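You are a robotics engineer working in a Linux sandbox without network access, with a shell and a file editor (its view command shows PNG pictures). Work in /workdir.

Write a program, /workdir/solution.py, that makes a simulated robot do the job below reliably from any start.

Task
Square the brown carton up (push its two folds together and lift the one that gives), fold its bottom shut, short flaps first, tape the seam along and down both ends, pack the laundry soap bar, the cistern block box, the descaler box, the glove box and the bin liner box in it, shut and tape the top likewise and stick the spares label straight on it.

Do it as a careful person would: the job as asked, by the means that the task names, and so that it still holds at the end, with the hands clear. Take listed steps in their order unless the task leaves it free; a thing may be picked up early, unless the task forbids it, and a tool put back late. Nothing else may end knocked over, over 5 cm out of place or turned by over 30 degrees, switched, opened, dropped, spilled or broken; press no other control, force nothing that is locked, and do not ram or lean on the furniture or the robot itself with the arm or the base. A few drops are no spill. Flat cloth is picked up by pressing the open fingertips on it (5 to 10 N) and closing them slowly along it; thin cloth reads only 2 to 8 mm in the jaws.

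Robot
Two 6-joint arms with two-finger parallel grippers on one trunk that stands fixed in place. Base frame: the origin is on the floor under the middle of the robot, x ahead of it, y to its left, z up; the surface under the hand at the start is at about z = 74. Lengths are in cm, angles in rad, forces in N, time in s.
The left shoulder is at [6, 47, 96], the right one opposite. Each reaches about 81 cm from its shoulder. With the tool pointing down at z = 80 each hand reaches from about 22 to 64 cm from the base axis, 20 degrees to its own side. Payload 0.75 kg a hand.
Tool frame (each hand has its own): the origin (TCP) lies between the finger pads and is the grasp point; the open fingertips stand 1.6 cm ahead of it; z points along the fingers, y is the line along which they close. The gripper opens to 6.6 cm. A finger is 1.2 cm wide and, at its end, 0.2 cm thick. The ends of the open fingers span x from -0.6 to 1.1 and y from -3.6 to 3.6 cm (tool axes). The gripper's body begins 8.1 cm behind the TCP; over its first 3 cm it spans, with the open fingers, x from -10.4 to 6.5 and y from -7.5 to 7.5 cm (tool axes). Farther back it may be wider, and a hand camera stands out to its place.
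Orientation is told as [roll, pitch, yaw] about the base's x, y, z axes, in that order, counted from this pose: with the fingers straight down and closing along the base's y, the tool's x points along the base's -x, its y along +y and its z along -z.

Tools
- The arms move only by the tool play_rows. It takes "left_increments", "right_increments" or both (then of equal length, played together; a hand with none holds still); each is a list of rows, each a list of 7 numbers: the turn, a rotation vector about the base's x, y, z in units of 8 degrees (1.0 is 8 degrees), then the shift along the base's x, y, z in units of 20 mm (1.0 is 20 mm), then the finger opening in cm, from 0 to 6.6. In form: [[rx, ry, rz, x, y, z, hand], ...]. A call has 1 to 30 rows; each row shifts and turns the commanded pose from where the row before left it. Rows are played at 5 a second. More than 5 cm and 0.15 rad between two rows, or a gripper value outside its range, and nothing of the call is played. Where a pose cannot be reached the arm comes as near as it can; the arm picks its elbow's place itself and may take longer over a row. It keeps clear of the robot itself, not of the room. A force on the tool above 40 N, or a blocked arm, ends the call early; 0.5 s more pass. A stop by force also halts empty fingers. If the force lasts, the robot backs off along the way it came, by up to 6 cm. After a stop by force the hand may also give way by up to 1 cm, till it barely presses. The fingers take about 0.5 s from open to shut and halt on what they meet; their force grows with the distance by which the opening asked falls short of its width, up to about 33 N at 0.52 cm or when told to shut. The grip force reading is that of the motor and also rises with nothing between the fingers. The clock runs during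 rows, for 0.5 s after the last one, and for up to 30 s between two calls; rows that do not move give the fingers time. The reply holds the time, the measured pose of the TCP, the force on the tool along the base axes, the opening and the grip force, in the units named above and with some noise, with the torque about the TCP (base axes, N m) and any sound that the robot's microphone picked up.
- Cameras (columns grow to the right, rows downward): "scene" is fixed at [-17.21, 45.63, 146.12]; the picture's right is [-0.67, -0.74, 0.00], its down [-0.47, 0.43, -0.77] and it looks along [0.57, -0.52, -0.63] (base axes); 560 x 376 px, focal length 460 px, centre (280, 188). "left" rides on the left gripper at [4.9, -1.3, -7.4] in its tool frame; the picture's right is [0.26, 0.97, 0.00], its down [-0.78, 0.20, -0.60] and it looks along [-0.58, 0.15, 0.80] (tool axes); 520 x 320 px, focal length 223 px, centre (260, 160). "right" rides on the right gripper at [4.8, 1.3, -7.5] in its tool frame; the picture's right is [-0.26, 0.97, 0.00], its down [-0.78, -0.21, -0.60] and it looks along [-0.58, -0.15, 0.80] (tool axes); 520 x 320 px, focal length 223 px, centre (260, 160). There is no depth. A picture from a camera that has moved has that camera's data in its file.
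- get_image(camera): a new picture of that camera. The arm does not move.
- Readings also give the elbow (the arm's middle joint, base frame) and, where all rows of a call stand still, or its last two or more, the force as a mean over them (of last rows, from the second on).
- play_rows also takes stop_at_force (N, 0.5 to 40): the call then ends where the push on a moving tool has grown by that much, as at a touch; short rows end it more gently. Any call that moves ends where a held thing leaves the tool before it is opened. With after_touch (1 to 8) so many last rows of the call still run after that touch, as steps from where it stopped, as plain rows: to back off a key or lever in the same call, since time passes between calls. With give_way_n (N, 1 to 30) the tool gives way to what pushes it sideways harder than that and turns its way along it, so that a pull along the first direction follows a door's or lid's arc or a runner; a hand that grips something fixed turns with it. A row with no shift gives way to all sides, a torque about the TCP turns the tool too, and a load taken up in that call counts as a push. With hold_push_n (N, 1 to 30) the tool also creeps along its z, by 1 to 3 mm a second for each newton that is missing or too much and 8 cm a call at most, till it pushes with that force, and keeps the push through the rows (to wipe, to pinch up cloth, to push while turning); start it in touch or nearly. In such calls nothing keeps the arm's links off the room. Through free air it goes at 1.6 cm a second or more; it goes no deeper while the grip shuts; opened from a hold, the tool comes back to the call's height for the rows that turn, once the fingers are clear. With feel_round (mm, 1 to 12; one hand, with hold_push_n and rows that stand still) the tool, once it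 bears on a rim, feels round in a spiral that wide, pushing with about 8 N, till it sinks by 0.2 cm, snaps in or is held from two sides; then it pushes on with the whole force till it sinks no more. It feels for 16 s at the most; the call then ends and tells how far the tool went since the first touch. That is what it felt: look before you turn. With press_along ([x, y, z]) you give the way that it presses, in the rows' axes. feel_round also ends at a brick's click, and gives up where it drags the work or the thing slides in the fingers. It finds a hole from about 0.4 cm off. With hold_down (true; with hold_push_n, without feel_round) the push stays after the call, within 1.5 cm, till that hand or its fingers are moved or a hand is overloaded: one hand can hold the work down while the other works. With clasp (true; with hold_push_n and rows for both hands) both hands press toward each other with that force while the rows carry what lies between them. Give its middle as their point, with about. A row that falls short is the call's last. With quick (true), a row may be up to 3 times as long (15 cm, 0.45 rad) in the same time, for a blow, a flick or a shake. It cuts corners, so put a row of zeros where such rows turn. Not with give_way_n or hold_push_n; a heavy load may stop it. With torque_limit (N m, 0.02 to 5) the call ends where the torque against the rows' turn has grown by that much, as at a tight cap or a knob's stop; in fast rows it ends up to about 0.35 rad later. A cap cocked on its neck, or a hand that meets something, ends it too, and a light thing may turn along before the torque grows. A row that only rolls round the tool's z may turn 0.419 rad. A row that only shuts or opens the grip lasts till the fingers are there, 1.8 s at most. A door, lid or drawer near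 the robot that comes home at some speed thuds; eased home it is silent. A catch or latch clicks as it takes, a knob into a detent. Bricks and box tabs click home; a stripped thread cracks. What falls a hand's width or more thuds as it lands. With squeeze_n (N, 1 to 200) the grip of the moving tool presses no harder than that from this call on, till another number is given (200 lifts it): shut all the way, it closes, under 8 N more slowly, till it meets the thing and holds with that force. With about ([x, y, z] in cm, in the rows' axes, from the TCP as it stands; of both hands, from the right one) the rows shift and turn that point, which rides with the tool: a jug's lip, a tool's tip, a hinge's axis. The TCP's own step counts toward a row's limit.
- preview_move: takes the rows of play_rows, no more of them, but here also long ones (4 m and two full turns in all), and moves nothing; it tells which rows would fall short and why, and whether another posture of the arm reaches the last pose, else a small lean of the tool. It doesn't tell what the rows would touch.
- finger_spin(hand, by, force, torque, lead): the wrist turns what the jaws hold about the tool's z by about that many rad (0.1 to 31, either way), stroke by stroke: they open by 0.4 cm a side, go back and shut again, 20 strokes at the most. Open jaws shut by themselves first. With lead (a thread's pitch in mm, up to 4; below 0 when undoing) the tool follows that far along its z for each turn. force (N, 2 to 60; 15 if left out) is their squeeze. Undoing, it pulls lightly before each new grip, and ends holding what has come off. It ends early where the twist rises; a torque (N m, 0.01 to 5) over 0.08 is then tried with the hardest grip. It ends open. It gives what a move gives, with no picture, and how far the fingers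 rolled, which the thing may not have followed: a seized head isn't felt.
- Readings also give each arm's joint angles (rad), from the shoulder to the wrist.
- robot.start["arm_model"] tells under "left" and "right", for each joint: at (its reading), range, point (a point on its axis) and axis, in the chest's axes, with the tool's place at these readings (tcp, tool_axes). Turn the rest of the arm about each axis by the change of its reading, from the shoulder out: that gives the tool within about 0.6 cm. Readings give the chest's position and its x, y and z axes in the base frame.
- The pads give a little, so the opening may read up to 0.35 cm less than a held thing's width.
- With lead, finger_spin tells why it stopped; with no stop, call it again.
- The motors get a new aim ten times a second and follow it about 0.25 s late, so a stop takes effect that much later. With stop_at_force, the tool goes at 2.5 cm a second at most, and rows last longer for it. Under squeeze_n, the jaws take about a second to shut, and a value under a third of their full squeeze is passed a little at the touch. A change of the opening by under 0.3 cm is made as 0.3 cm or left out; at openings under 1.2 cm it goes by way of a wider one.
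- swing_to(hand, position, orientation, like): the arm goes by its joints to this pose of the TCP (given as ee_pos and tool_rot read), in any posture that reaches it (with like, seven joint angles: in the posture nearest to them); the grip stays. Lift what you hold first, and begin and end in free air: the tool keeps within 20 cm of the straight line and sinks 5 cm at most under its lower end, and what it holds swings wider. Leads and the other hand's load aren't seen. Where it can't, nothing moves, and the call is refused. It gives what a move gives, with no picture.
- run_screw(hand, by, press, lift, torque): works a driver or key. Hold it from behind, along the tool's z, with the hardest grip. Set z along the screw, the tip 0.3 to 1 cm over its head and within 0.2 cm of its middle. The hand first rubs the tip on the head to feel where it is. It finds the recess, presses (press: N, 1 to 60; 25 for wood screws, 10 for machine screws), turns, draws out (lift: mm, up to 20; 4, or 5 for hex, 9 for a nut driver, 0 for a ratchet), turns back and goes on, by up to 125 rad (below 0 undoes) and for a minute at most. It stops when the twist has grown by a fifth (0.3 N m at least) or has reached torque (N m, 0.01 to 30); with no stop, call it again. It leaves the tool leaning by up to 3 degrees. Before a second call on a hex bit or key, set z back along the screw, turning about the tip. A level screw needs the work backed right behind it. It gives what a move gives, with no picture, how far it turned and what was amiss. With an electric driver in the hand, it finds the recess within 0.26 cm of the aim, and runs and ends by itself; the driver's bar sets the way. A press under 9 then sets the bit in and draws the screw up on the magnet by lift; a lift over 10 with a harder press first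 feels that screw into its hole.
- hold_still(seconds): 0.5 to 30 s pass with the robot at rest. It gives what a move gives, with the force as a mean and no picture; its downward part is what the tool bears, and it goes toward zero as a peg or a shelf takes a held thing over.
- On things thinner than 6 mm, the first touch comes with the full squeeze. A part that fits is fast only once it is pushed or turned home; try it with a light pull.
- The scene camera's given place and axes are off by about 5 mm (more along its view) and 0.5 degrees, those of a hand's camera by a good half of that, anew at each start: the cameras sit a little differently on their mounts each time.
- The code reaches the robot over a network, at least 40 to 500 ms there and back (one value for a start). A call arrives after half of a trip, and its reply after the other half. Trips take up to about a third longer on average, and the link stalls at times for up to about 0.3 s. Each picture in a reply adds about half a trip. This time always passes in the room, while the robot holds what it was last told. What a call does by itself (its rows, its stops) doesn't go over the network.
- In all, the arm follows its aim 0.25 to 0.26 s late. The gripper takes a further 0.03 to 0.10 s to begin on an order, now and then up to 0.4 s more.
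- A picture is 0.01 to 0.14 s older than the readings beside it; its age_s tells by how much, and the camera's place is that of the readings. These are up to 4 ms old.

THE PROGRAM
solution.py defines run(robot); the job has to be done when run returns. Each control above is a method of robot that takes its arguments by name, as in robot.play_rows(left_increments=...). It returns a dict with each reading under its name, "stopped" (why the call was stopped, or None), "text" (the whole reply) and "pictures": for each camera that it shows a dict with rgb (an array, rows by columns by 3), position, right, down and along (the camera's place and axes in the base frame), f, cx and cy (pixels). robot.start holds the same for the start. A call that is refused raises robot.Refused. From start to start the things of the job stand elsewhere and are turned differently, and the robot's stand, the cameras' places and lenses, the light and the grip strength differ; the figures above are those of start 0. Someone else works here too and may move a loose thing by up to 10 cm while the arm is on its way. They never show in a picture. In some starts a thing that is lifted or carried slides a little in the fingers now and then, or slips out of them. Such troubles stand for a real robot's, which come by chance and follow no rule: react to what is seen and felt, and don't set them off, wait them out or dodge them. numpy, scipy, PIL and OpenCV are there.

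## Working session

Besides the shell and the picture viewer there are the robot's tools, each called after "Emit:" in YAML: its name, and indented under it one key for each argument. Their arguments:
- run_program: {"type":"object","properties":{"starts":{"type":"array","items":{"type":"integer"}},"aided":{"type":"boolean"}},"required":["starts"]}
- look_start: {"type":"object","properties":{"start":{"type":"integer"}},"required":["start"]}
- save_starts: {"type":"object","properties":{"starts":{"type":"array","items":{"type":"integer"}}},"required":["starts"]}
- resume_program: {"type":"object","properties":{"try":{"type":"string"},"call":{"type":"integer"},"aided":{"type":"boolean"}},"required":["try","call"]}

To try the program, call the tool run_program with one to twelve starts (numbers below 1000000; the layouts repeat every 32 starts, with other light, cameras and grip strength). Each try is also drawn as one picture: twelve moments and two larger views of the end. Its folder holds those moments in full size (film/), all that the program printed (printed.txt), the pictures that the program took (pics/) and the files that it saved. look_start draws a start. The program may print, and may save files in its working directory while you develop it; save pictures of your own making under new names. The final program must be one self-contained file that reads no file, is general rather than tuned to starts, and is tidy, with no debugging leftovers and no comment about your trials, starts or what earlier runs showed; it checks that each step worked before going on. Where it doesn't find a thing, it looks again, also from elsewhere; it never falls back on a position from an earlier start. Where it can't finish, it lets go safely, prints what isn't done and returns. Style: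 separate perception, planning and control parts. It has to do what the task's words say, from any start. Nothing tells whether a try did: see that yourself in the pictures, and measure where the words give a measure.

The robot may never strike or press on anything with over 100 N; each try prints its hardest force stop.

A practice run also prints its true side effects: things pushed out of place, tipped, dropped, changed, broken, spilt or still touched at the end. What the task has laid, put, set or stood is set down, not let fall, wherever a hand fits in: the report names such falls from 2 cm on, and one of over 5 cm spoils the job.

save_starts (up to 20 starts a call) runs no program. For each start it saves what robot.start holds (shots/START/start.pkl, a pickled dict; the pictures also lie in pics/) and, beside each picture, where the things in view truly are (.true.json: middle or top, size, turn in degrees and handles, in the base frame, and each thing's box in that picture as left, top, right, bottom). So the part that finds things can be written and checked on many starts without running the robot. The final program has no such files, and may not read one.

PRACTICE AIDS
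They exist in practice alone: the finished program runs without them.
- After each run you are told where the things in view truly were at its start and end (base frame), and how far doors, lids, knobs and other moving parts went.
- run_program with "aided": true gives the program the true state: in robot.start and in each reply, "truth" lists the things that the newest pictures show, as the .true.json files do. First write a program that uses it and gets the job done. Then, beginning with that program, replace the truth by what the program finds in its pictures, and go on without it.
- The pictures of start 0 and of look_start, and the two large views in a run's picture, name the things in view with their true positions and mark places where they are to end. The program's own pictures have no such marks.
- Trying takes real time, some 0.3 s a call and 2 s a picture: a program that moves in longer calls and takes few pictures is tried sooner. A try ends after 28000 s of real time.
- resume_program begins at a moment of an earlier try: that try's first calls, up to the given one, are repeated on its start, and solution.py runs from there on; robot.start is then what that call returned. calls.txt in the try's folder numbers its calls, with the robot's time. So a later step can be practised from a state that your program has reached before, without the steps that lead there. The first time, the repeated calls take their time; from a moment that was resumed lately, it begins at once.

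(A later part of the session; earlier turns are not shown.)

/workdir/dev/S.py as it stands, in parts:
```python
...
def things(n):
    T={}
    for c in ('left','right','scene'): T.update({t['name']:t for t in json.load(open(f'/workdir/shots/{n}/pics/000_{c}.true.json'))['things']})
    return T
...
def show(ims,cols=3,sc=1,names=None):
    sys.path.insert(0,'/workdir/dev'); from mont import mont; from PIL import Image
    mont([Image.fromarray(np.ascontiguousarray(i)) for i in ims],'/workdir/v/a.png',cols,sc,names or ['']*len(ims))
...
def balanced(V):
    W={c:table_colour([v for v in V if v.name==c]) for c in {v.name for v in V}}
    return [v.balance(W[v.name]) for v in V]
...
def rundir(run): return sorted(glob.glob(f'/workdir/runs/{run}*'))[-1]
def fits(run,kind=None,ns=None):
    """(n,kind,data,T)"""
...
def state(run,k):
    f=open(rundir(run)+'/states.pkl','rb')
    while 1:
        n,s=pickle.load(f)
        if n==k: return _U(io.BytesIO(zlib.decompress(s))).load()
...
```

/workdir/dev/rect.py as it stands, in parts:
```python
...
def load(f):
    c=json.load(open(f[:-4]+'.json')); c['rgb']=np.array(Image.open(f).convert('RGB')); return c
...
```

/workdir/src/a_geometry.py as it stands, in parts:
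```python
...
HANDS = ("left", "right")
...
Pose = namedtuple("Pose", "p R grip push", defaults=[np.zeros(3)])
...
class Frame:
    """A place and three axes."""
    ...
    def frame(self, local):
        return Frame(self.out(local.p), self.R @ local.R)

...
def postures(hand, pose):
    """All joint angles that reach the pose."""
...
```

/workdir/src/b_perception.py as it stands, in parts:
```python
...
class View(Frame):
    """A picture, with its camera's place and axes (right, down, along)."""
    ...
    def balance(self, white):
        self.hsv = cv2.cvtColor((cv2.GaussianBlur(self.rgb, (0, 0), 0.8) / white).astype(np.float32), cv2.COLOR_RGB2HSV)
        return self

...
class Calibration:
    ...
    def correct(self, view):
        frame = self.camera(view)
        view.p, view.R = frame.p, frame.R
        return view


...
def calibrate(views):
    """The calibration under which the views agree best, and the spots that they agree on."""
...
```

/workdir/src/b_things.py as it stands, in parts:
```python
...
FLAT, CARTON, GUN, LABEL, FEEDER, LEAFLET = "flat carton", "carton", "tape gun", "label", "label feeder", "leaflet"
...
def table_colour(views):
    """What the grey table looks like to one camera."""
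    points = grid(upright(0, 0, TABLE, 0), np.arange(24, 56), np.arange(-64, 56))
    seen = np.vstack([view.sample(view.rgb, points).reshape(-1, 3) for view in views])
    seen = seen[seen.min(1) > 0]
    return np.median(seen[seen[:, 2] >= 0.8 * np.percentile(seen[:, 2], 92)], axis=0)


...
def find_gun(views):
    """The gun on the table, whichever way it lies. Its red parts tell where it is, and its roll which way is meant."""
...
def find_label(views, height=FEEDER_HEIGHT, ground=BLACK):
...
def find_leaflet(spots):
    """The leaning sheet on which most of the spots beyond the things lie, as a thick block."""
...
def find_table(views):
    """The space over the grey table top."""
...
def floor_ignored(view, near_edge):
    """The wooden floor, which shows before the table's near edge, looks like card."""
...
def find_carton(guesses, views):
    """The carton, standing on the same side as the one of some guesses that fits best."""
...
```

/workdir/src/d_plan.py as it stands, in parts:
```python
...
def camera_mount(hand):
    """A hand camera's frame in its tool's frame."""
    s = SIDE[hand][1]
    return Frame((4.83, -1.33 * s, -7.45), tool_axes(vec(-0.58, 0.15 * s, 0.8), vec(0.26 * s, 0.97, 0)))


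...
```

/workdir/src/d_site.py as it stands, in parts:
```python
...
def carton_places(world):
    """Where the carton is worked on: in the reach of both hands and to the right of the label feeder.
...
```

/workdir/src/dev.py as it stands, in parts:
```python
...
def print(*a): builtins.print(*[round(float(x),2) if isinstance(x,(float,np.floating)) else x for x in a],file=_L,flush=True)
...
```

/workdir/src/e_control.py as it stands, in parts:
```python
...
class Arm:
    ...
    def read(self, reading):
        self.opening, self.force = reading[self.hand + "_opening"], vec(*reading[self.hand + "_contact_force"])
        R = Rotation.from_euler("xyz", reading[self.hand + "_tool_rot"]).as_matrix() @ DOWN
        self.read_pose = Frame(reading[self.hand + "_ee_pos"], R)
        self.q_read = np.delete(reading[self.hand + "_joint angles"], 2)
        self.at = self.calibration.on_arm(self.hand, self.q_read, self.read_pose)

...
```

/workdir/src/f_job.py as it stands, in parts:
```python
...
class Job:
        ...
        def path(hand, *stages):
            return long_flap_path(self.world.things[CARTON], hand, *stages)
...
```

```bash
cd /workdir; cp solution.py keep/173.py; rm -rf keep/src173; cp -r src keep/src173; ls runs/173_start160 runs/173_start160/film; grep -n -i "stop\|thud\|snap\|reach" runs/173_start160/calls.txt | cut -c1-200 | head -40; tail -5 runs/173_start161/calls.txt | cut -c1-300; head -3 runs/173_start160/calls.txt | cut -c1-300; cat dev/all dev/b
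```

```text
runs/173_start160:
calls.txt
film
film.png
pics
printed.txt
solution.py

runs/173_start160/film:
00_0s.png
01_581s.png
02_1155s.png
03_1440s.png
04_1673s.png
05_1876s.png
06_2008s.png
07_2093s.png
08_2199s.png
09_2318s.png
10_2454s.png
11_2607s.png
635 1552.5 s play_rows
636 1556.3 s play_rows
637 1557.7 s swing_to
638 1564.0 s play_rows
639 1568.2 s play_rows
1 4.2 s play_rows
2 9.2 s play_rows
3 9.3 s get_image
#!/bin/bash
# all [RUN CALL STEP]: the whole job with retries
cd /workdir; dev/b $1 $2 <<F
def run(robot):
    J=job(robot)
    for k,(n,s) in enumerate(J.steps()):
        if k>=${3:-0} and k<${4:-99}: _spy.save(); print(_spy.n,'STEP',k); J.attempt(s)
    print('DONE')
F
#!/bin/bash
# b [k] [RUN CALL]
rm -f /workdir/v/a.png
cd /workdir; if [ "$1" = k ]; then shift; else cat > src/exp.py; fi
python3 - $1 $2 > /tmp/state.py <<'P'
import sys,glob,pickle,base64
st=None; n=int(sys.argv[2]) if len(sys.argv)>2 else 0
if n:
    try:
        f=open(sorted(glob.glob(f'runs/{sys.argv[1]}*'))[0]+'/states.pkl','rb')
        while st is None:
            k,s=pickle.load(f)
            if k==n: st=base64.b64encode(s).decode()
    except (OSError,EOFError): print('no state',file=sys.stderr)
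print(f'\nFROM={n}; STATE={st!r}; VERB=0')
print("STEPS='park pack slide_flat square_up stand_up carry shut_and_tape fold_short_flap shut_long_flaps fetch_gun topple_gun settle_gun take_gun lay_gun tape_seam stick_label'.split()")
P
cat src/[a-f]*_*.py /tmp/state.py src/dev.py src/exp.py src/devend.py > solution.py
python3 dev/names.py solution.py
```

View /workdir/runs/173_start160/film.png

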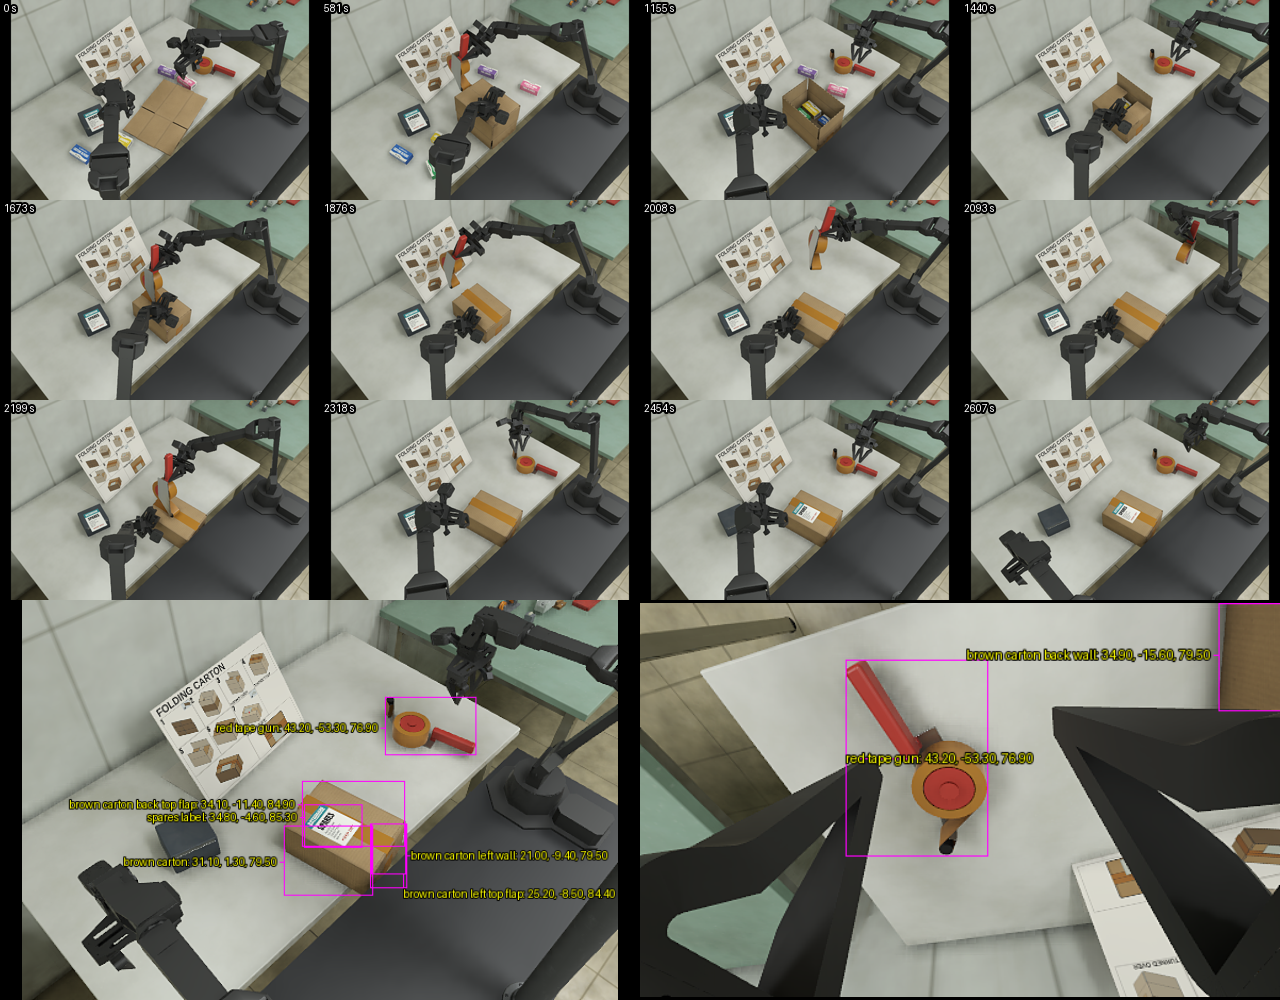

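View /workdir/runs/173_start161/film.png

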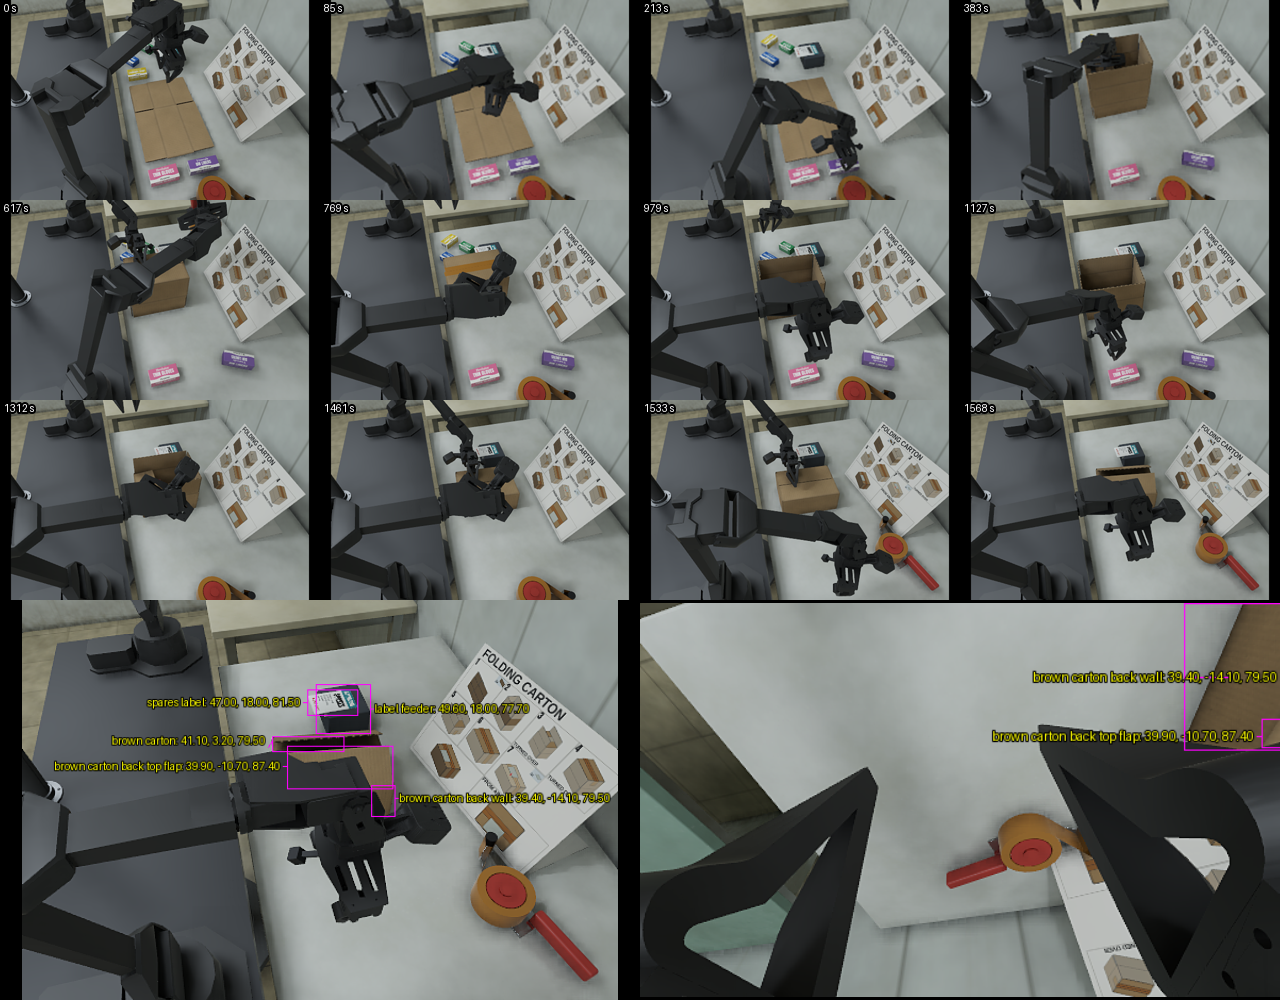

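```bash
cd /workdir && ls runs/173_start160/pics | grep png | wc -l; ls runs/173_start160/pics | tail -4; cat runs/173_start160/pics/$(ls runs/173_start160/pics | grep json | tail -1) | head -c 600; echo; awk '$2>1560 && $2<2260 {printf "%s:%s:%s ", $1,int($2),substr($4,1,1)}' runs/173_start160/calls.txt; cat dev/S.py | head -70
```

```text
308
990_left.json
990_left.png
993_left.json
993_left.png
{"position": [44.77, 18.13, 85.81], "right": [-0.3297, -0.1288, -0.9352], "down": [-0.3857, 0.9226, 0.0089], "along": [0.8617, 0.3636, -0.3539], "f": 222.9, "cx": 260.0, "cy": 160.0, "age_s": 0.039}
642:1561:p 643:1561:g 644:1564:p 645:1570:p 646:1572:p 647:1577:p 648:1581:p 649:1583:s 650:1587:p 651:1587:g 652:1587:g 653:1590:p 654:1590:g 655:1590:g 656:1596:p 657:1597:p 658:1603:p 659:1604:g 660:1604:g 661:1608:p 662:1613:p 663:1618:p 664:1620:p 665:1620:g 666:1620:g 667:1626:p 668:1627:p 669:1633:p 670:1633:g 671:1633:g 672:1638:p 673:1643:p 674:1648:p 675:1650:p 676:1650:g 677:1650:g 678:1656:p 679:1657:p 680:1663:p 681:1663:g 682:1663:g 683:1668:p 684:1672:p 685:1672:g 686:1673:g 687:1678:p 688:1683:p 689:1688:p 690:1694:p 691:1699:p 692:1705:p 693:1706:p 694:1706:g 695:1706:g 696:1708:p 697:1709:p 698:1711:p 699:1712:p 700:1713:p 701:1714:p 702:1715:p 703:1719:p 704:1724:p 705:1730:p 706:1734:p 707:1738:p 708:1744:p 709:1749:p 710:1750:p 711:1750:g 712:1750:g 713:1756:p 714:1757:p 715:1764:p 716:1764:g 717:1764:g 718:1769:p 719:1773:p 720:1773:g 721:1773:g 722:1779:p 723:1784:p 724:1790:p 725:1795:p 726:1801:p 727:1802:p 728:1802:g 729:1802:g 730:1804:p 731:1805:p 732:1806:p 733:1807:p 734:1809:p 735:1810:p 736:1811:p 737:1815:p 738:1820:p 739:1826:p 740:1830:p 741:1834:p 742:1839:p 743:1844:p 744:1846:p 745:1846:g 746:1846:g 747:1852:p 748:1853:p 749:1859:p 750:1859:g 751:1860:g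 752:1864:p 753:1869:p 754:1874:p 755:1875:p 756:1875:g 757:1876:g 758:1882:p 759:1883:p 760:1889:p 761:1889:g 762:1889:g 763:1894:p 764:1899:p 765:1904:p 766:1905:p 767:1905:g 768:1905:g 769:1906:p 770:1908:p 771:1911:p 772:1915:p 773:1916:s 774:1921:p 775:1926:p 776:1926:g 777:1927:g 778:1928:p 779:1934:p 780:1937:p 781:1938:p 782:1941:p 783:1942:p 784:1943:p 785:1949:p 786:1954:p 787:1958:p 788:1958:g 789:1960:p 790:1961:g 791:1961:g 792:1965:p 793:1965:g 794:1968:p 795:1968:g 796:1968:g 797:1973:p 798:1977:p 799:1977:g 800:1978:p 801:1982:p 802:1982:g 803:1984:p 804:1990:p 805:1992:p 806:1997:p 807:2003:p 808:2004:s 809:2008:p 810:2008:g 811:2008:g 812:2011:p 813:2011:g 814:2011:g 815:2017:p 816:2018:p 817:2024:p 818:2025:g 819:2025:g 820:2029:p 821:2034:p 822:2039:p 823:2041:p 824:2041:g 825:2041:g 826:2047:p 827:2048:p 828:2054:p 829:2054:g 830:2055:g 831:2059:p 832:2064:p 833:2069:p 834:2070:p 835:2070:g 836:2070:g 837:2072:p 838:2074:p 839:2076:p 840:2080:p 841:2082:s 842:2087:p 843:2092:p 844:2092:g 845:2092:g 846:2094:p 847:2100:p 848:2102:p 849:2104:p 850:2107:p 851:2108:p 852:2109:p 853:2114:p 854:2119:p 855:2123:p 856:2123:g 857:2125:p 858:2125:g 859:2125:g 860:2130:p 861:2130:g 862:2132:p 863:2133:g 864:2133:g 865:2138:p 866:2142:p 867:2142:g 868:2143:p 869:2146:p 870:2146:g 871:2149:p 872:2155:p 873:2157:p 874:2162:p 875:2167:p 876:2169:s 877:2172:p 878:2172:g 879:2172:g 880:2175:p 881:2176:g 882:2176:g 883:2181:p 884:2183:p 885:2189:p 886:2189:g 887:2189:g 888:2194:p 889:2199:p 890:2199:g 891:2199:g 892:2205:p 893:2210:p 894:2215:p 895:2221:p 896:2226:p 897:2227:p 898:2227:g 899:2227:g 900:2229:p 901:2230:p 902:2231:p 903:2232:p 904:2234:p 905:2235:p 906:2236:p 907:2238:p 908:2244:p 909:2246:p 910:2247:p 911:2251:p 912:2253:s 913:2259:p import glob,pickle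,time,sys,json,os
exec(''.join(open(f).read() for f in sorted(glob.glob('/workdir/src/[a-f]*_*.py'))))
np.set_printoptions(precision=2,suppress=True,linewidth=200)
def things(n):
    T={}
    for c in ('left','right','scene'): T.update({t['name']:t for t in json.load(open(f'/workdir/shots/{n}/pics/000_{c}.true.json'))['things']})
    return T
def flat_of(n):
    t=things(n)['brown carton inside']; R=rot(Z,t['yaw']); return Frame(vec(*t['top'][:2],74)+R@vec(8.5,4.8,0),R)
def replies(run):
    f=open(sorted(glob.glob(f'/workdir/runs/{run}*'))[-1]+'/replies.pkl','rb'); Rs=[]
    try:
        while 1: Rs.append({**(Rs[-1] if Rs else {}),**pickle.load(f)})
    except EOFError: return Rs
def cal10():
    C=Calibration(); C.offset={'right':np.radians([-.99,-.12,.15,3.49,-.5,-.76]),'left':np.radians([-1.54,-.11,-.39,4.38,2.31,-3.63])}; C.foot={'right':vec(-.09,-.36,.03),'left':vec(.37,.17,-.05)}; return C
def run_view(run,name,C=None):
    from PIL import Image
    f=sorted(glob.glob(f'/workdir/runs/{run}*'))[-1]+'/pics/'+name; j=json.load(open(f+'.json')); j['rgb']=np.array(Image.open(f+'.png').convert('RGB')); cam=name.split('_')[1]; q=None
    if cam!='scene':
        def d(r):
            R=Rotation.from_euler('xyz',r[cam+'_tool_rot']).as_matrix()@DOWN; return np.linalg.norm(R@camera_mount(cam).p+r[cam+'_ee_pos']-j['position'])
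        q=np.delete(min(replies(run),key=d)[cam+'_joint angles'],2)
    v=View(cam,j,q); return C.correct(v) if C else v
def rectify(v,o,u,w,nu,nw,s=20):
    g=np.mgrid[0:nw*s,0:nu*s]/s; P=o+g[1][...,None]*u+g[0][...,None]*w; m=v.project(P).astype(np.float32); return cv2.remap(v.rgb,m[...,0],m[...,1],cv2.INTER_LINEAR)
def show(ims,cols=3,sc=1,names=None):
    sys.path.insert(0,'/workdir/dev'); from mont import mont; from PIL import Image
    mont([Image.fromarray(np.ascontiguousarray(i)) for i in ims],'/workdir/v/a.png',cols,sc,names or ['']*len(ims))
COL={'laundry soap bar':(230,200,0),'cistern block box':(0,80,220),'descaler box':(0,160,60),'glove box':(240,100,160),'bin liner box':(130,60,190),'label feeder':(60,60,60),'spares label':(170,170,170),'red tape gun':(220,0,0)}
def blocks_of(n):
    T=things(n); B={k:Block(t['centre'],rot(Z,t['yaw']),t['size']) for k,t in T.items() if 'tilt' in t and 'brown carton' not in k}
    if 'label feeder' not in B and 'spares label' in B: l=B['spares label']; B['label feeder']=Block(l.out((0,2.5,-3.75)),l.R,(12,11.8,7.5))
    return B
def top_map(B,s=3):
    im=np.full((70*s,130*s,3),255,np.uint8); px=lambda P:np.round(np.c_[(55-P[:,1])*s,(85-P[:,0])*s]).astype(np.int32)
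    for x in range(20,85,10): cv2.line(im,(0,(85-x)*s),(130*s,(85-x)*s),(225,225,225) if x!=40 else (190,190,190))
    for y in range(-70,55,10): cv2.line(im,((55-y)*s,0),((55-y)*s,70*s),(225,225,225) if y else (190,190,190))
    for k,b in B.items():
        P=px(b.out(np.array([(1,1,0),(1,-1,0),(-1,-1,0),(-1,1,0)])*b.size/2))
        cv2.fillPoly(im,[P],COL[k]) if k in COL else cv2.polylines(im,[P],True,(150,90,30) if 'flat' in k else (0,0,0))
    return im,px
class W0:
    table=74
    def __init__(s,n): s.things=blocks_of(n)
def start_views(n):
    s=pickle.load(open(f'/workdir/shots/{n}/start.pkl','rb'))
    return {c:View(c,p,None if c=='scene' else np.delete(s[c+'_joint angles'],2)) for c,p in s['pictures'].items()}
def survey(s):
    """calibrated survey views, truth, calibration, track points"""
    f=sorted(glob.glob(f'/workdir/runs/*_start{s}/views.pkl'))[-1]; D,T=pickle.load(open(f,'rb')); V=[View(n,p,q) for n,q,p in D]
    hid={h:finger_mask([v for v in V if v.name==h]) for h in HANDS}
    if not os.path.exists(f+'.cal'):
        t=time.time(); C,n,tr,miss=calibrate(V,hid); print(s,n,'t',round(time.time()-t,1),'median miss',np.median(miss).round(2),np.bincount(tr.owner[miss<1]))
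        for h in HANDS: print('  ',h,np.degrees(C.offset[h]),C.foot[h],C.mount[h].p)
        pickle.dump(({k:(m.p,m.R) for k,m in C.mount.items()},C.foot,C.offset,tr.points[np.unique(tr.track[miss<1])]),open(f+'.cal','wb'))
    m,foot,off,pts=pickle.load(open(f+'.cal','rb')); C=Calibration(); C.mount={k:Frame(*a) for k,a in m.items()}; C.foot,C.offset=foot,off
    for v in V: v.hidden=hid.get(v.name)
    return [C.correct(v) for v in V],T,C,pts
SURV=sorted({int(f.split('start')[1].split('/')[0]) for f in glob.glob('/workdir/runs/*/views.pkl')})
def balanced(V):
    W={c:table_colour([v for v in V if v.name==c]) for c in {v.name for v in V}}
    return [v.balance(W[v.name]) for v in V]
def true_frames(T):
    F={n:Block(T[n]['centre'],rot(Z,T[n]['yaw']),T[n]['size']) for n in ITEMS}
    t=T['brown carton inside']; R=rot(Z,t['yaw']); F['flat']=Frame(vec(*t['top'][:2],74)+R@vec(8.5,4.8,0),R)
    t=T['red tape gun']; R=rot(Z,t['yaw']); F['gun']=Frame(t['handles'][0]+R@vec(7.25,0,0),R)
    t=T['spares label']; F['label']=upright(*t['centre'],t['yaw']+90); return F
def overlay(fit,views=None,col=(0,0,255)):
    ims=[]
```

```bash
cd /workdir && export OMP_NUM_THREADS=1; ls runs/173_start160/pics | grep -E '^(6[5-9]|7|8)[0-9]*_.*png' | tr '\n' ' '; python3 - <<'E'
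exec(open('/workdir/dev/S.py').read())
from PIL import Image
N=[666,671,677,686,695,712,729,746,751,757,762,768,819,825,830,836,887,891,899]
ims=[np.array(Image.open(f'runs/173_start160/pics/{n}_scene.png').convert('RGB'))[30:310,170:430] for n in N]
show(ims,5,1,[str(n) for n in N])
E
```

```text
650_right.png 652_right.png 653_scene.png 655_right.png 657_right.png 658_scene.png 661_right.png 664_right.png 673_right.png 675_right.png 676_scene.png 678_right.png 680_right.png 681_scene.png 684_right.png 687_right.png 695_right.png 696_scene.png 698_right.png 699_scene.png 703_right.png 704_scene.png 709_right.png 710_scene.png 714_right.png 715_scene.png 720_right.png 721_scene.png 725_right.png 726_scene.png 729_right.png 730_scene.png 738_right.png 739_scene.png 755_right.png 756_scene.png 760_right.png 761_scene.png 764_right.png 765_scene.png 772_right.png 773_scene.png 789_right.png 790_scene.png 794_right.png 795_scene.png 800_right.png 801_scene.png 805_right.png 806_scene.png 811_right.png 812_scene.png 820_right.png 821_scene.png 832_right.png 834_right.png 835_scene.png 837_right.png 839_right.png 840_scene.png 843_right.png 846_right.png 854_right.png 855_scene.png 857_right.png 858_scene.png 862_right.png 863_scene.png 868_right.png 869_scene.png 873_right.png 874_scene.png 879_right.png 880_scene.png 888_right.png 889_scene.png Traceback (most recent call last):
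  File "<stdin>", line 4, in <module>
    fp = builtins.open(filename, "rb")
FileNotFoundError: [Errno 2] No such file or directory: 'runs/173_start160/pics/666_scene.png'
```

View /workdir/v/a.png

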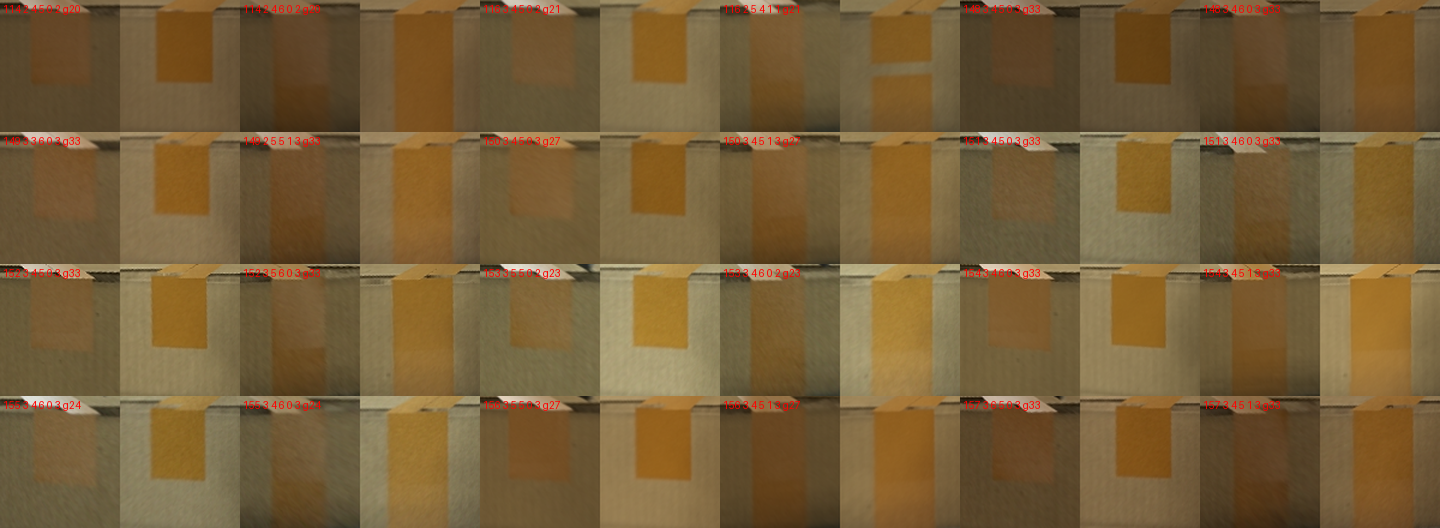

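```bash
cd /workdir && export OMP_NUM_THREADS=1; python3 - <<'E'
exec(open('/workdir/dev/S.py').read())
from PIL import Image
N=[704,710,715,721,730,739,756,773,790,795,801,806,812,858,863,869,874,880]
ims=[np.array(Image.open(f'runs/173_start160/pics/{n}_scene.png').convert('RGB'))[50:310,180:420] for n in N]
show(ims,6,1,[str(n-44) for n in N])
E
```

```text
(no output)
```

View /workdir/v/a.png

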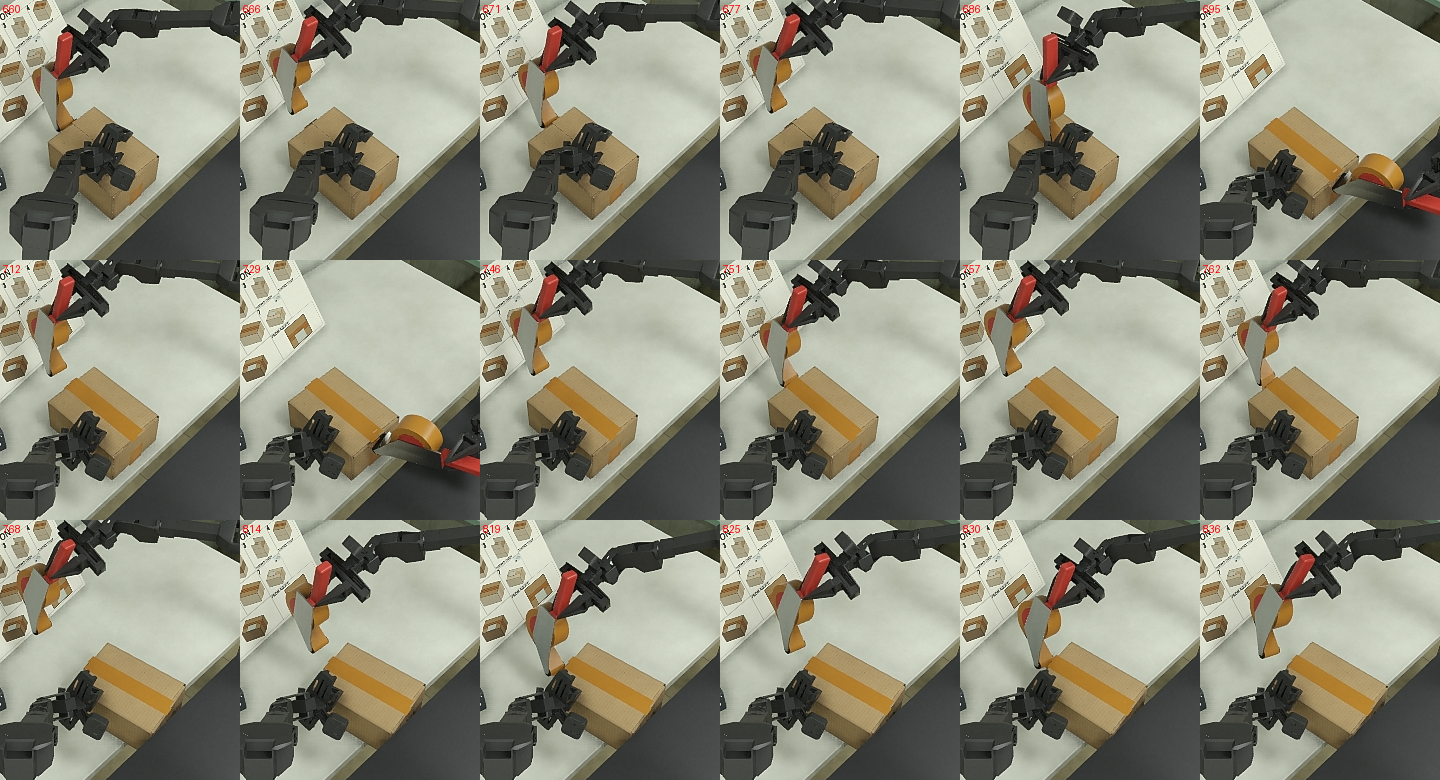

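```bash
cd /workdir && export OMP_NUM_THREADS=1; ls runs/173_start161/pics | grep png | sort -n | tail -16 | tr '\n' ' '; awk '$1>600 {printf "%s:%s:%s ", $1,int($2),substr($4,1,1)}' runs/173_start161/calls.txt; echo; sed -n 70,120p dev/S.py; ls -d runs/*_start{1,33,65,97,129}/states.pkl; grep -l fetch_gun runs/1[2-7]*/log.txt | while read f; do echo $f $(grep -B3 -m2 "fetch_gun\|topple_gun" $f | grep -o "f [0-9]* tape gu ([^)]*)\|fetch_gun\|topple_gun" | tr '\n' ' '); done
```

```text
631_right.png 633_right.png 634_scene.png 637_right.png 640_right.png 655_right.png 657_right.png 658_scene.png 660_right.png 662_right.png 663_scene.png 665_right.png 666_scene.png 668_right.png 670_right.png 671_scene.png 601:1492:p 602:1497:p 603:1502:p 604:1504:s 605:1505:p 606:1508:p 607:1509:p 608:1510:p 609:1512:p 610:1513:s 611:1518:p 612:1522:p 613:1522:g 614:1525:p 615:1525:g 616:1525:g 617:1529:p 618:1529:g 619:1532:p 620:1532:g 621:1532:g 622:1537:p 623:1537:g 624:1537:g 625:1538:p 626:1538:g 627:1542:p 628:1542:g 629:1542:g 630:1545:p 631:1546:p 632:1547:p 633:1550:p 634:1551:p 635:1552:p 636:1556:p 637:1557:s 638:1564:p 639:1568:p 
    ims=[]
    for v in views or fit.views:
        im=v.rgb.copy()
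        for c,O in fit.shape(v.p,*fit.values).items():
            for o in O:
                if v.into(o)[:,2].min()>1: cv2.polylines(im,[cv2.convexHull(np.int32(16*v.project(o)))],True,col,1,cv2.LINE_AA,4)
        ims.append(im if v.name=='scene' else im[::-1,::-1])
    return ims
def world_of(n):
    d=pickle.load(open('/workdir/dev/lay.pkl','rb'))[n]; w=World(); g=list(d['gun']); g[3]=g[3] if abs(g[3])<25 else 8
    L=upright(*d['leaf'][:2],74,d['leaf'][2]).frame(Frame((-10,0,0),rot(Y,30))).block(span((0,-23,-1),(10,23,31)))
    w.things={FLAT:upright(*d['flat']),GUN:upright(*g),LEAFLET:L,FEEDER:upright(*d['label']),LABEL:upright(*d['label']),**{k:Block(c,rot(Z,y),ITEMS[k].size) for k,(c,y) in d['items'].items()}}
    ys=[f.p[1] for f in w.things.values()]; w.table=span((29.5 if n in (13,14,16,18) else 24.8 if n in (0,2,3,5,6,15,19,22,23,29) else 20,min(ys)-22,0),(100,max(max(ys)+6,48),148)); return w
def world_map(w,extra=(),s=3):
    im=np.full((75*s,135*s,3),255,np.uint8); px=lambda P:np.round(np.c_[(58-P[:,1])*s,(85-P[:,0])*s]).astype(np.int32)
    for P,c in extra:
        for p in px(P[P[:,2]<78.5]): cv2.circle(im,p.tolist(),0,c)
    for k in w.things:
        for b in w.bulk(k):
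            H=cv2.convexHull(px(b.surface(50))); cv2.fillPoly(im,[H],COL[k]) if k in COL else cv2.polylines(im,[H],True,(150,90,30) if k==FLAT else (200,0,0) if k==GUN else (0,0,0))
    return im
def why(w,x): return f'[f{x.freedom:.2f} h{x.headroom:.1f} '+' '.join(f'{k[:7]}{x.gap(B):.1f}' for k,B in [('plat',[PLATFORM])]+[(k,w.bulk(k)) for k in w.things if k not in x.ignore] if x.gap(B)<1.3)+']'
def hh(hand,path,other,opose):
    """least gap between two arms"""
    qo=max(postures(other,opose),key=lambda q:q[4]); c,r=body_balls(other,qo,opose.grip); g=[]
    for q0 in entries(hand,path):
        g.append(round(min((cdist(a,c)-r-b[:,None]).min() for a,b in (body_balls(hand,q,p.grip) for q,p in zip(track(hand,path,q0),path))),1))
    return g
import io,zlib
class _U(pickle.Unpickler):
    def persistent_load(s,n): return globals().get(n)
def rundir(run): return sorted(glob.glob(f'/workdir/runs/{run}*'))[-1]
def fits(run,kind=None,ns=None):
    """(n,kind,data,T)"""
    from PIL import Image
    d=rundir(run); P=sorted([x for x in glob.glob(d+'/pics/*.png') if '/000_' not in x],key=lambda x:int(os.path.basename(x).split('_')[0])); f=open(d+'/fits.pkl','rb'); g=[l for l in open(d+'/calls.txt')][-(len(replies(run))-1):]; P=P[-sum('get_image' in l for l in g):]
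    try:
        while 1:
            n,k,b=pickle.load(f)
            if (kind and not (k in kind if not isinstance(kind,str) else k.startswith(kind))) or (ns and n not in ns): continue
            data,T,W=_U(io.BytesIO(zlib.decompress(b))).load()
            for v in data[0]:
                assert v.name in P[v.k-1],(v.name,P[v.k-1]); v.rgb=np.array(Image.open(P[v.k-1]).convert('RGB')); v.balance(W[v.name])
            yield n,k,data,T
    except EOFError: pass
def state(run,k):
    f=open(rundir(run)+'/states.pkl','rb')
    while 1:
        n,s=pickle.load(f)
        if n==k: return _U(io.BytesIO(zlib.decompress(s))).load()
def ev(v,c):
runs/104_start1/states.pkl
runs/134_start33/states.pkl
runs/145_start65/states.pkl
runs/166_start129/states.pkl
runs/167_start129/states.pkl
runs/126_start38/log.txt f 231 tape gu (52.1 -29.3 159) fetch_gun fetch_gun
runs/134_start52/log.txt f 607 tape gu (56.4 -21.8 3) fetch_gun fetch_gun
runs/145_start64/log.txt f 246 tape gu (73.6 -5.0 178) fetch_gun fetch_gun
runs/151_start101/log.txt f 836 tape gu (50.7 -47.3 21) fetch_gun
runs/151_start109/log.txt fetch_gun fetch_gun
runs/151_start110/log.txt fetch_gun
runs/151_start111/log.txt f 241 tape gu (64.0 -21.2 -151) fetch_gun f 271 tape gu (56.8 -22.2 17) f 278 tape gu (56.6 -22.3 15) fetch_gun
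runs/153_start111/log.txt f 245 tape gu (58.0 -22.8 -169) f 250 tape gu (58.0 -22.9 -169) topple_gun f 258 tape gu (58.4 -28.1 -147) f 263 tape gu (58.3 -27.9 -146) topple_gun
runs/155_start52/log.txt fetch_gun
runs/168_start141/log.txt fetch_gun
runs/171_start81/log.txt fetch_gun
runs/172_start156/log.txt f 660 tape gu (44.1 -37.3 150) f 665 tape gu (44.2 -37.3 151) fetch_gun f 849 tape gu (49.7 -33.8 -72) f 859 tape gu (56.1 -43.1 115) f 864 tape gu (56.1 -43.2 115) topple_gunls: cannot access 'runs/*_start97/states.pkl': No such file or directory
```

```bash
cd /workdir && export OMP_NUM_THREADS=1; cat > /tmp/g161.py <<'E'
exec(open('/workdir/dev/S.py').read())
from PIL import Image
def V(n):
    f=f'runs/173_start161/pics/{n}'; j=json.load(open(f+'.json')); j['rgb']=np.array(Image.open(f+'.png').convert('RGB')); return View(n.split('_')[1],j,None)
names=sorted([os.path.basename(f)[:-4] for f in glob.glob('runs/173_start161/pics/*.png')],key=lambda s:int(s.split('_')[0]))
A=balanced([V(n) for n in names[3:28]+names[-8:]])
g=find_gun(A[-1:]); print(g.p,g.yaw,g.R[2]); g2=find_gun(A[-3:]); print(g2 and (g2.p,g2.yaw,g2.R[2]))
f=open(rundir('166_start129')+'/states.pkl','rb'); K=[]
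try:
    while 1: K.append(pickle.load(f)[0])
except EOFError: pass
print(K)
for r in ('145_start65','134_start33'):
    print(r,[l.strip() for l in open(rundir(r)+'/log.txt') if 'take_gun' in l or 'edge' in l])
E
python3 /tmp/g161.py; grep "take_gun\|edge" runs/16[67]_start129/log.txt
```

```text
[ 69.6  -45.52  76.9 ] 105.02593895247207 [0. 0. 1.]
(array([ 69.99, -46.25,  76.9 ]), np.float64(99.96722379388335), array([0., 0., 1.]))
[0, 52, 52, 58, 71, 134, 134, 134, 153, 153]
145_start65 ['edge 19.8 lea(74.5 -16.3 0) fla(37.9 -16.0 -89)e(-0.7 -0.0 1) tap(38.1 -56.3 2)e(-0.8 0.1 -0) lab(46.6 18.0 0)e(-0.4 0.0 0)', '203 take_gun', '655 take_gun']
134_start33 ['edge 19.8 lea(74.7 -15.9 1) fla(38.2 -15.8 -89)e(-0.4 0.2 1) tap(38.6 -56.2 2)e(-0.3 0.3 -0) lab(46.7 18.3 -0)e(-0.3 0.3 -0)', '201 take_gun', '630 take_gun']
runs/166_start129/log.txt:   edge 19.2 lea(74.4 -16.0 0) fla(38.0 -16.1 -89)e(-0.6 -0.1 1) tap(38.3 -56.3 2)e(-0.5 0.1 -0) lab(46.7 18.0 -0)e(-0.3 0.0 -0)
```

```bash
cd /workdir && export OMP_NUM_THREADS=1; cat src/devend.py; cat > dev/mkstate.py <<'E'
# mkstate RUN CALL pic pic pic : state for a clean run, at the moment the top flaps are held shut
exec(open('/workdir/dev/S.py').read())
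from PIL import Image
run,call=sys.argv[1],int(sys.argv[2]); d=rundir(run)
ref=[(v.name,v.given.p,v.q) for v in next(fits('172_start148',FLAT))[2][0]]
k=[int(l.split()[0]) for l in open(rundir('172_start148')+'/log.txt') if 'take_gun' in l][-1]
J,T=state('172_start148',k)
def V(n):
    f=f'{d}/pics/{n}'; j=json.load(open(f+'.json')); j['rgb']=np.array(Image.open(f+'.png').convert('RGB')); cam=n.split('_')[1]; v=View(cam,j,None)
    if cam!='scene':
        t=v.given.frame(camera_mount(cam).inverse); Q=postures(cam,Pose(t.p,t.R,0)); r=min([r for r in ref if r[0]==cam],key=lambda r:np.linalg.norm(r[1]-v.p))
        v.q=min(Q,key=lambda q:np.abs(q-r[2]).sum()) if Q else r[2]
    return v
names=sorted([os.path.basename(f)[:-4] for f in glob.glob(d+'/pics/*.png') if '/000_' not in f],key=lambda s:int(s.split('_')[0]))
n=next(i for i,s in enumerate(names) if 'scene' in s)+1
views=[V(s) for s in names[:n]]; C,spots=calibrate(views); views=[C.correct(v) for v in views]
W={c:table_colour([v for v in views if v.name==c]) for c in (*HANDS,'scene')}; views=[v.balance(W[v.name]) for v in views]
w=J.world; lab=find_label(views); guess=w.things[CARTON]
w.things={FEEDER:lab,LEAFLET:find_leaflet(spots),GUN:find_gun(views),LABEL:lab}; w.table=find_table(views)
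J.places=carton_places(w); J.places[GUN]=w.things[GUN]; J.eyes.white=W; J.body.calibration=C
for a in J.arm.values(): a.calibration=C
w.things[CARTON]=c=find_carton([guess],[floor_ignored(C.correct(V(s)).balance(W[s.split('_')[1]]),w.near_edge) for s in sys.argv[3:]])
print(n,{h:np.degrees(C.offset[h]) for h in HANDS},c.p,c.yaw,c.flaps,w.near_edge,w.things[GUN].p,w.things[LEAFLET].p,w.table.p,w.table.size)
class _P(pickle.Pickler):
    def persistent_id(s,o):
        if isinstance(o,type) and o.__module__==Frame.__module__: return o.__name__
J.body.robot='SPY'
class _Q(_P):
    def persistent_id(s,o): return '_spy' if isinstance(o,str) and o=='SPY' else _P.persistent_id(s,o)
J.body.reply={}
f=io.BytesIO(); _Q(f).dump((J,T)); pickle.dump((call,zlib.compress(f.getvalue())),open(d+'/states.pkl','wb'))
E
ls runs/173_start161/pics | grep png | sort -n | tail -22 | head -8 | tr '\n' ' '
python3 dev/mkstate.py 173_start160 632 673_right 675_right 676_scene & python3 dev/mkstate.py 173_start161 616 655_right 657_right 658_scene; wait
```

```text
_run=run
def run(robot):
    import traceback
    try: _run(robot)
    except Exception as e: print('EXC',repr(e),[(f.name,f.lineno) for f in traceback.extract_tb(e.__traceback__)[1:]])
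610_right.png 612_right.png 613_scene.png 626_right.png 628_right.png 629_scene.png 631_right.png 633_right.png 21 {'left': array([ 0.37,  0.04,  0.17, -0.15,  0.47,  1.95]), 'right': array([-0.44,  0.17, -0.02,  0.83,  2.97, -5.49])} [39.72 -6.41 79.45] -2.9550643557798 [90.   90.   88.45 88.3 ] 19.75 [ 38.01 -56.37  76.9 ] [ 74.28 -16.22  84.04] [ 59.88 -16.    74.  ] [ 80.25 135.5  148.  ]
21 {'left': array([-0.24, -0.09, -0.04,  1.28, -0.84,  2.01]), 'right': array([ 0.92, -0.06, -0.  , -3.33,  0.4 ,  0.92])} [39.32 -6.12 79.45] -2.1591523775641677 [90.   90.   89.41 89.41] 24.25 [ 42.06 -54.41  76.9 ] [ 81.8  -11.88  84.41] [ 62.12 -11.25  74.  ] [ 75.75 136.   148.  ]
```

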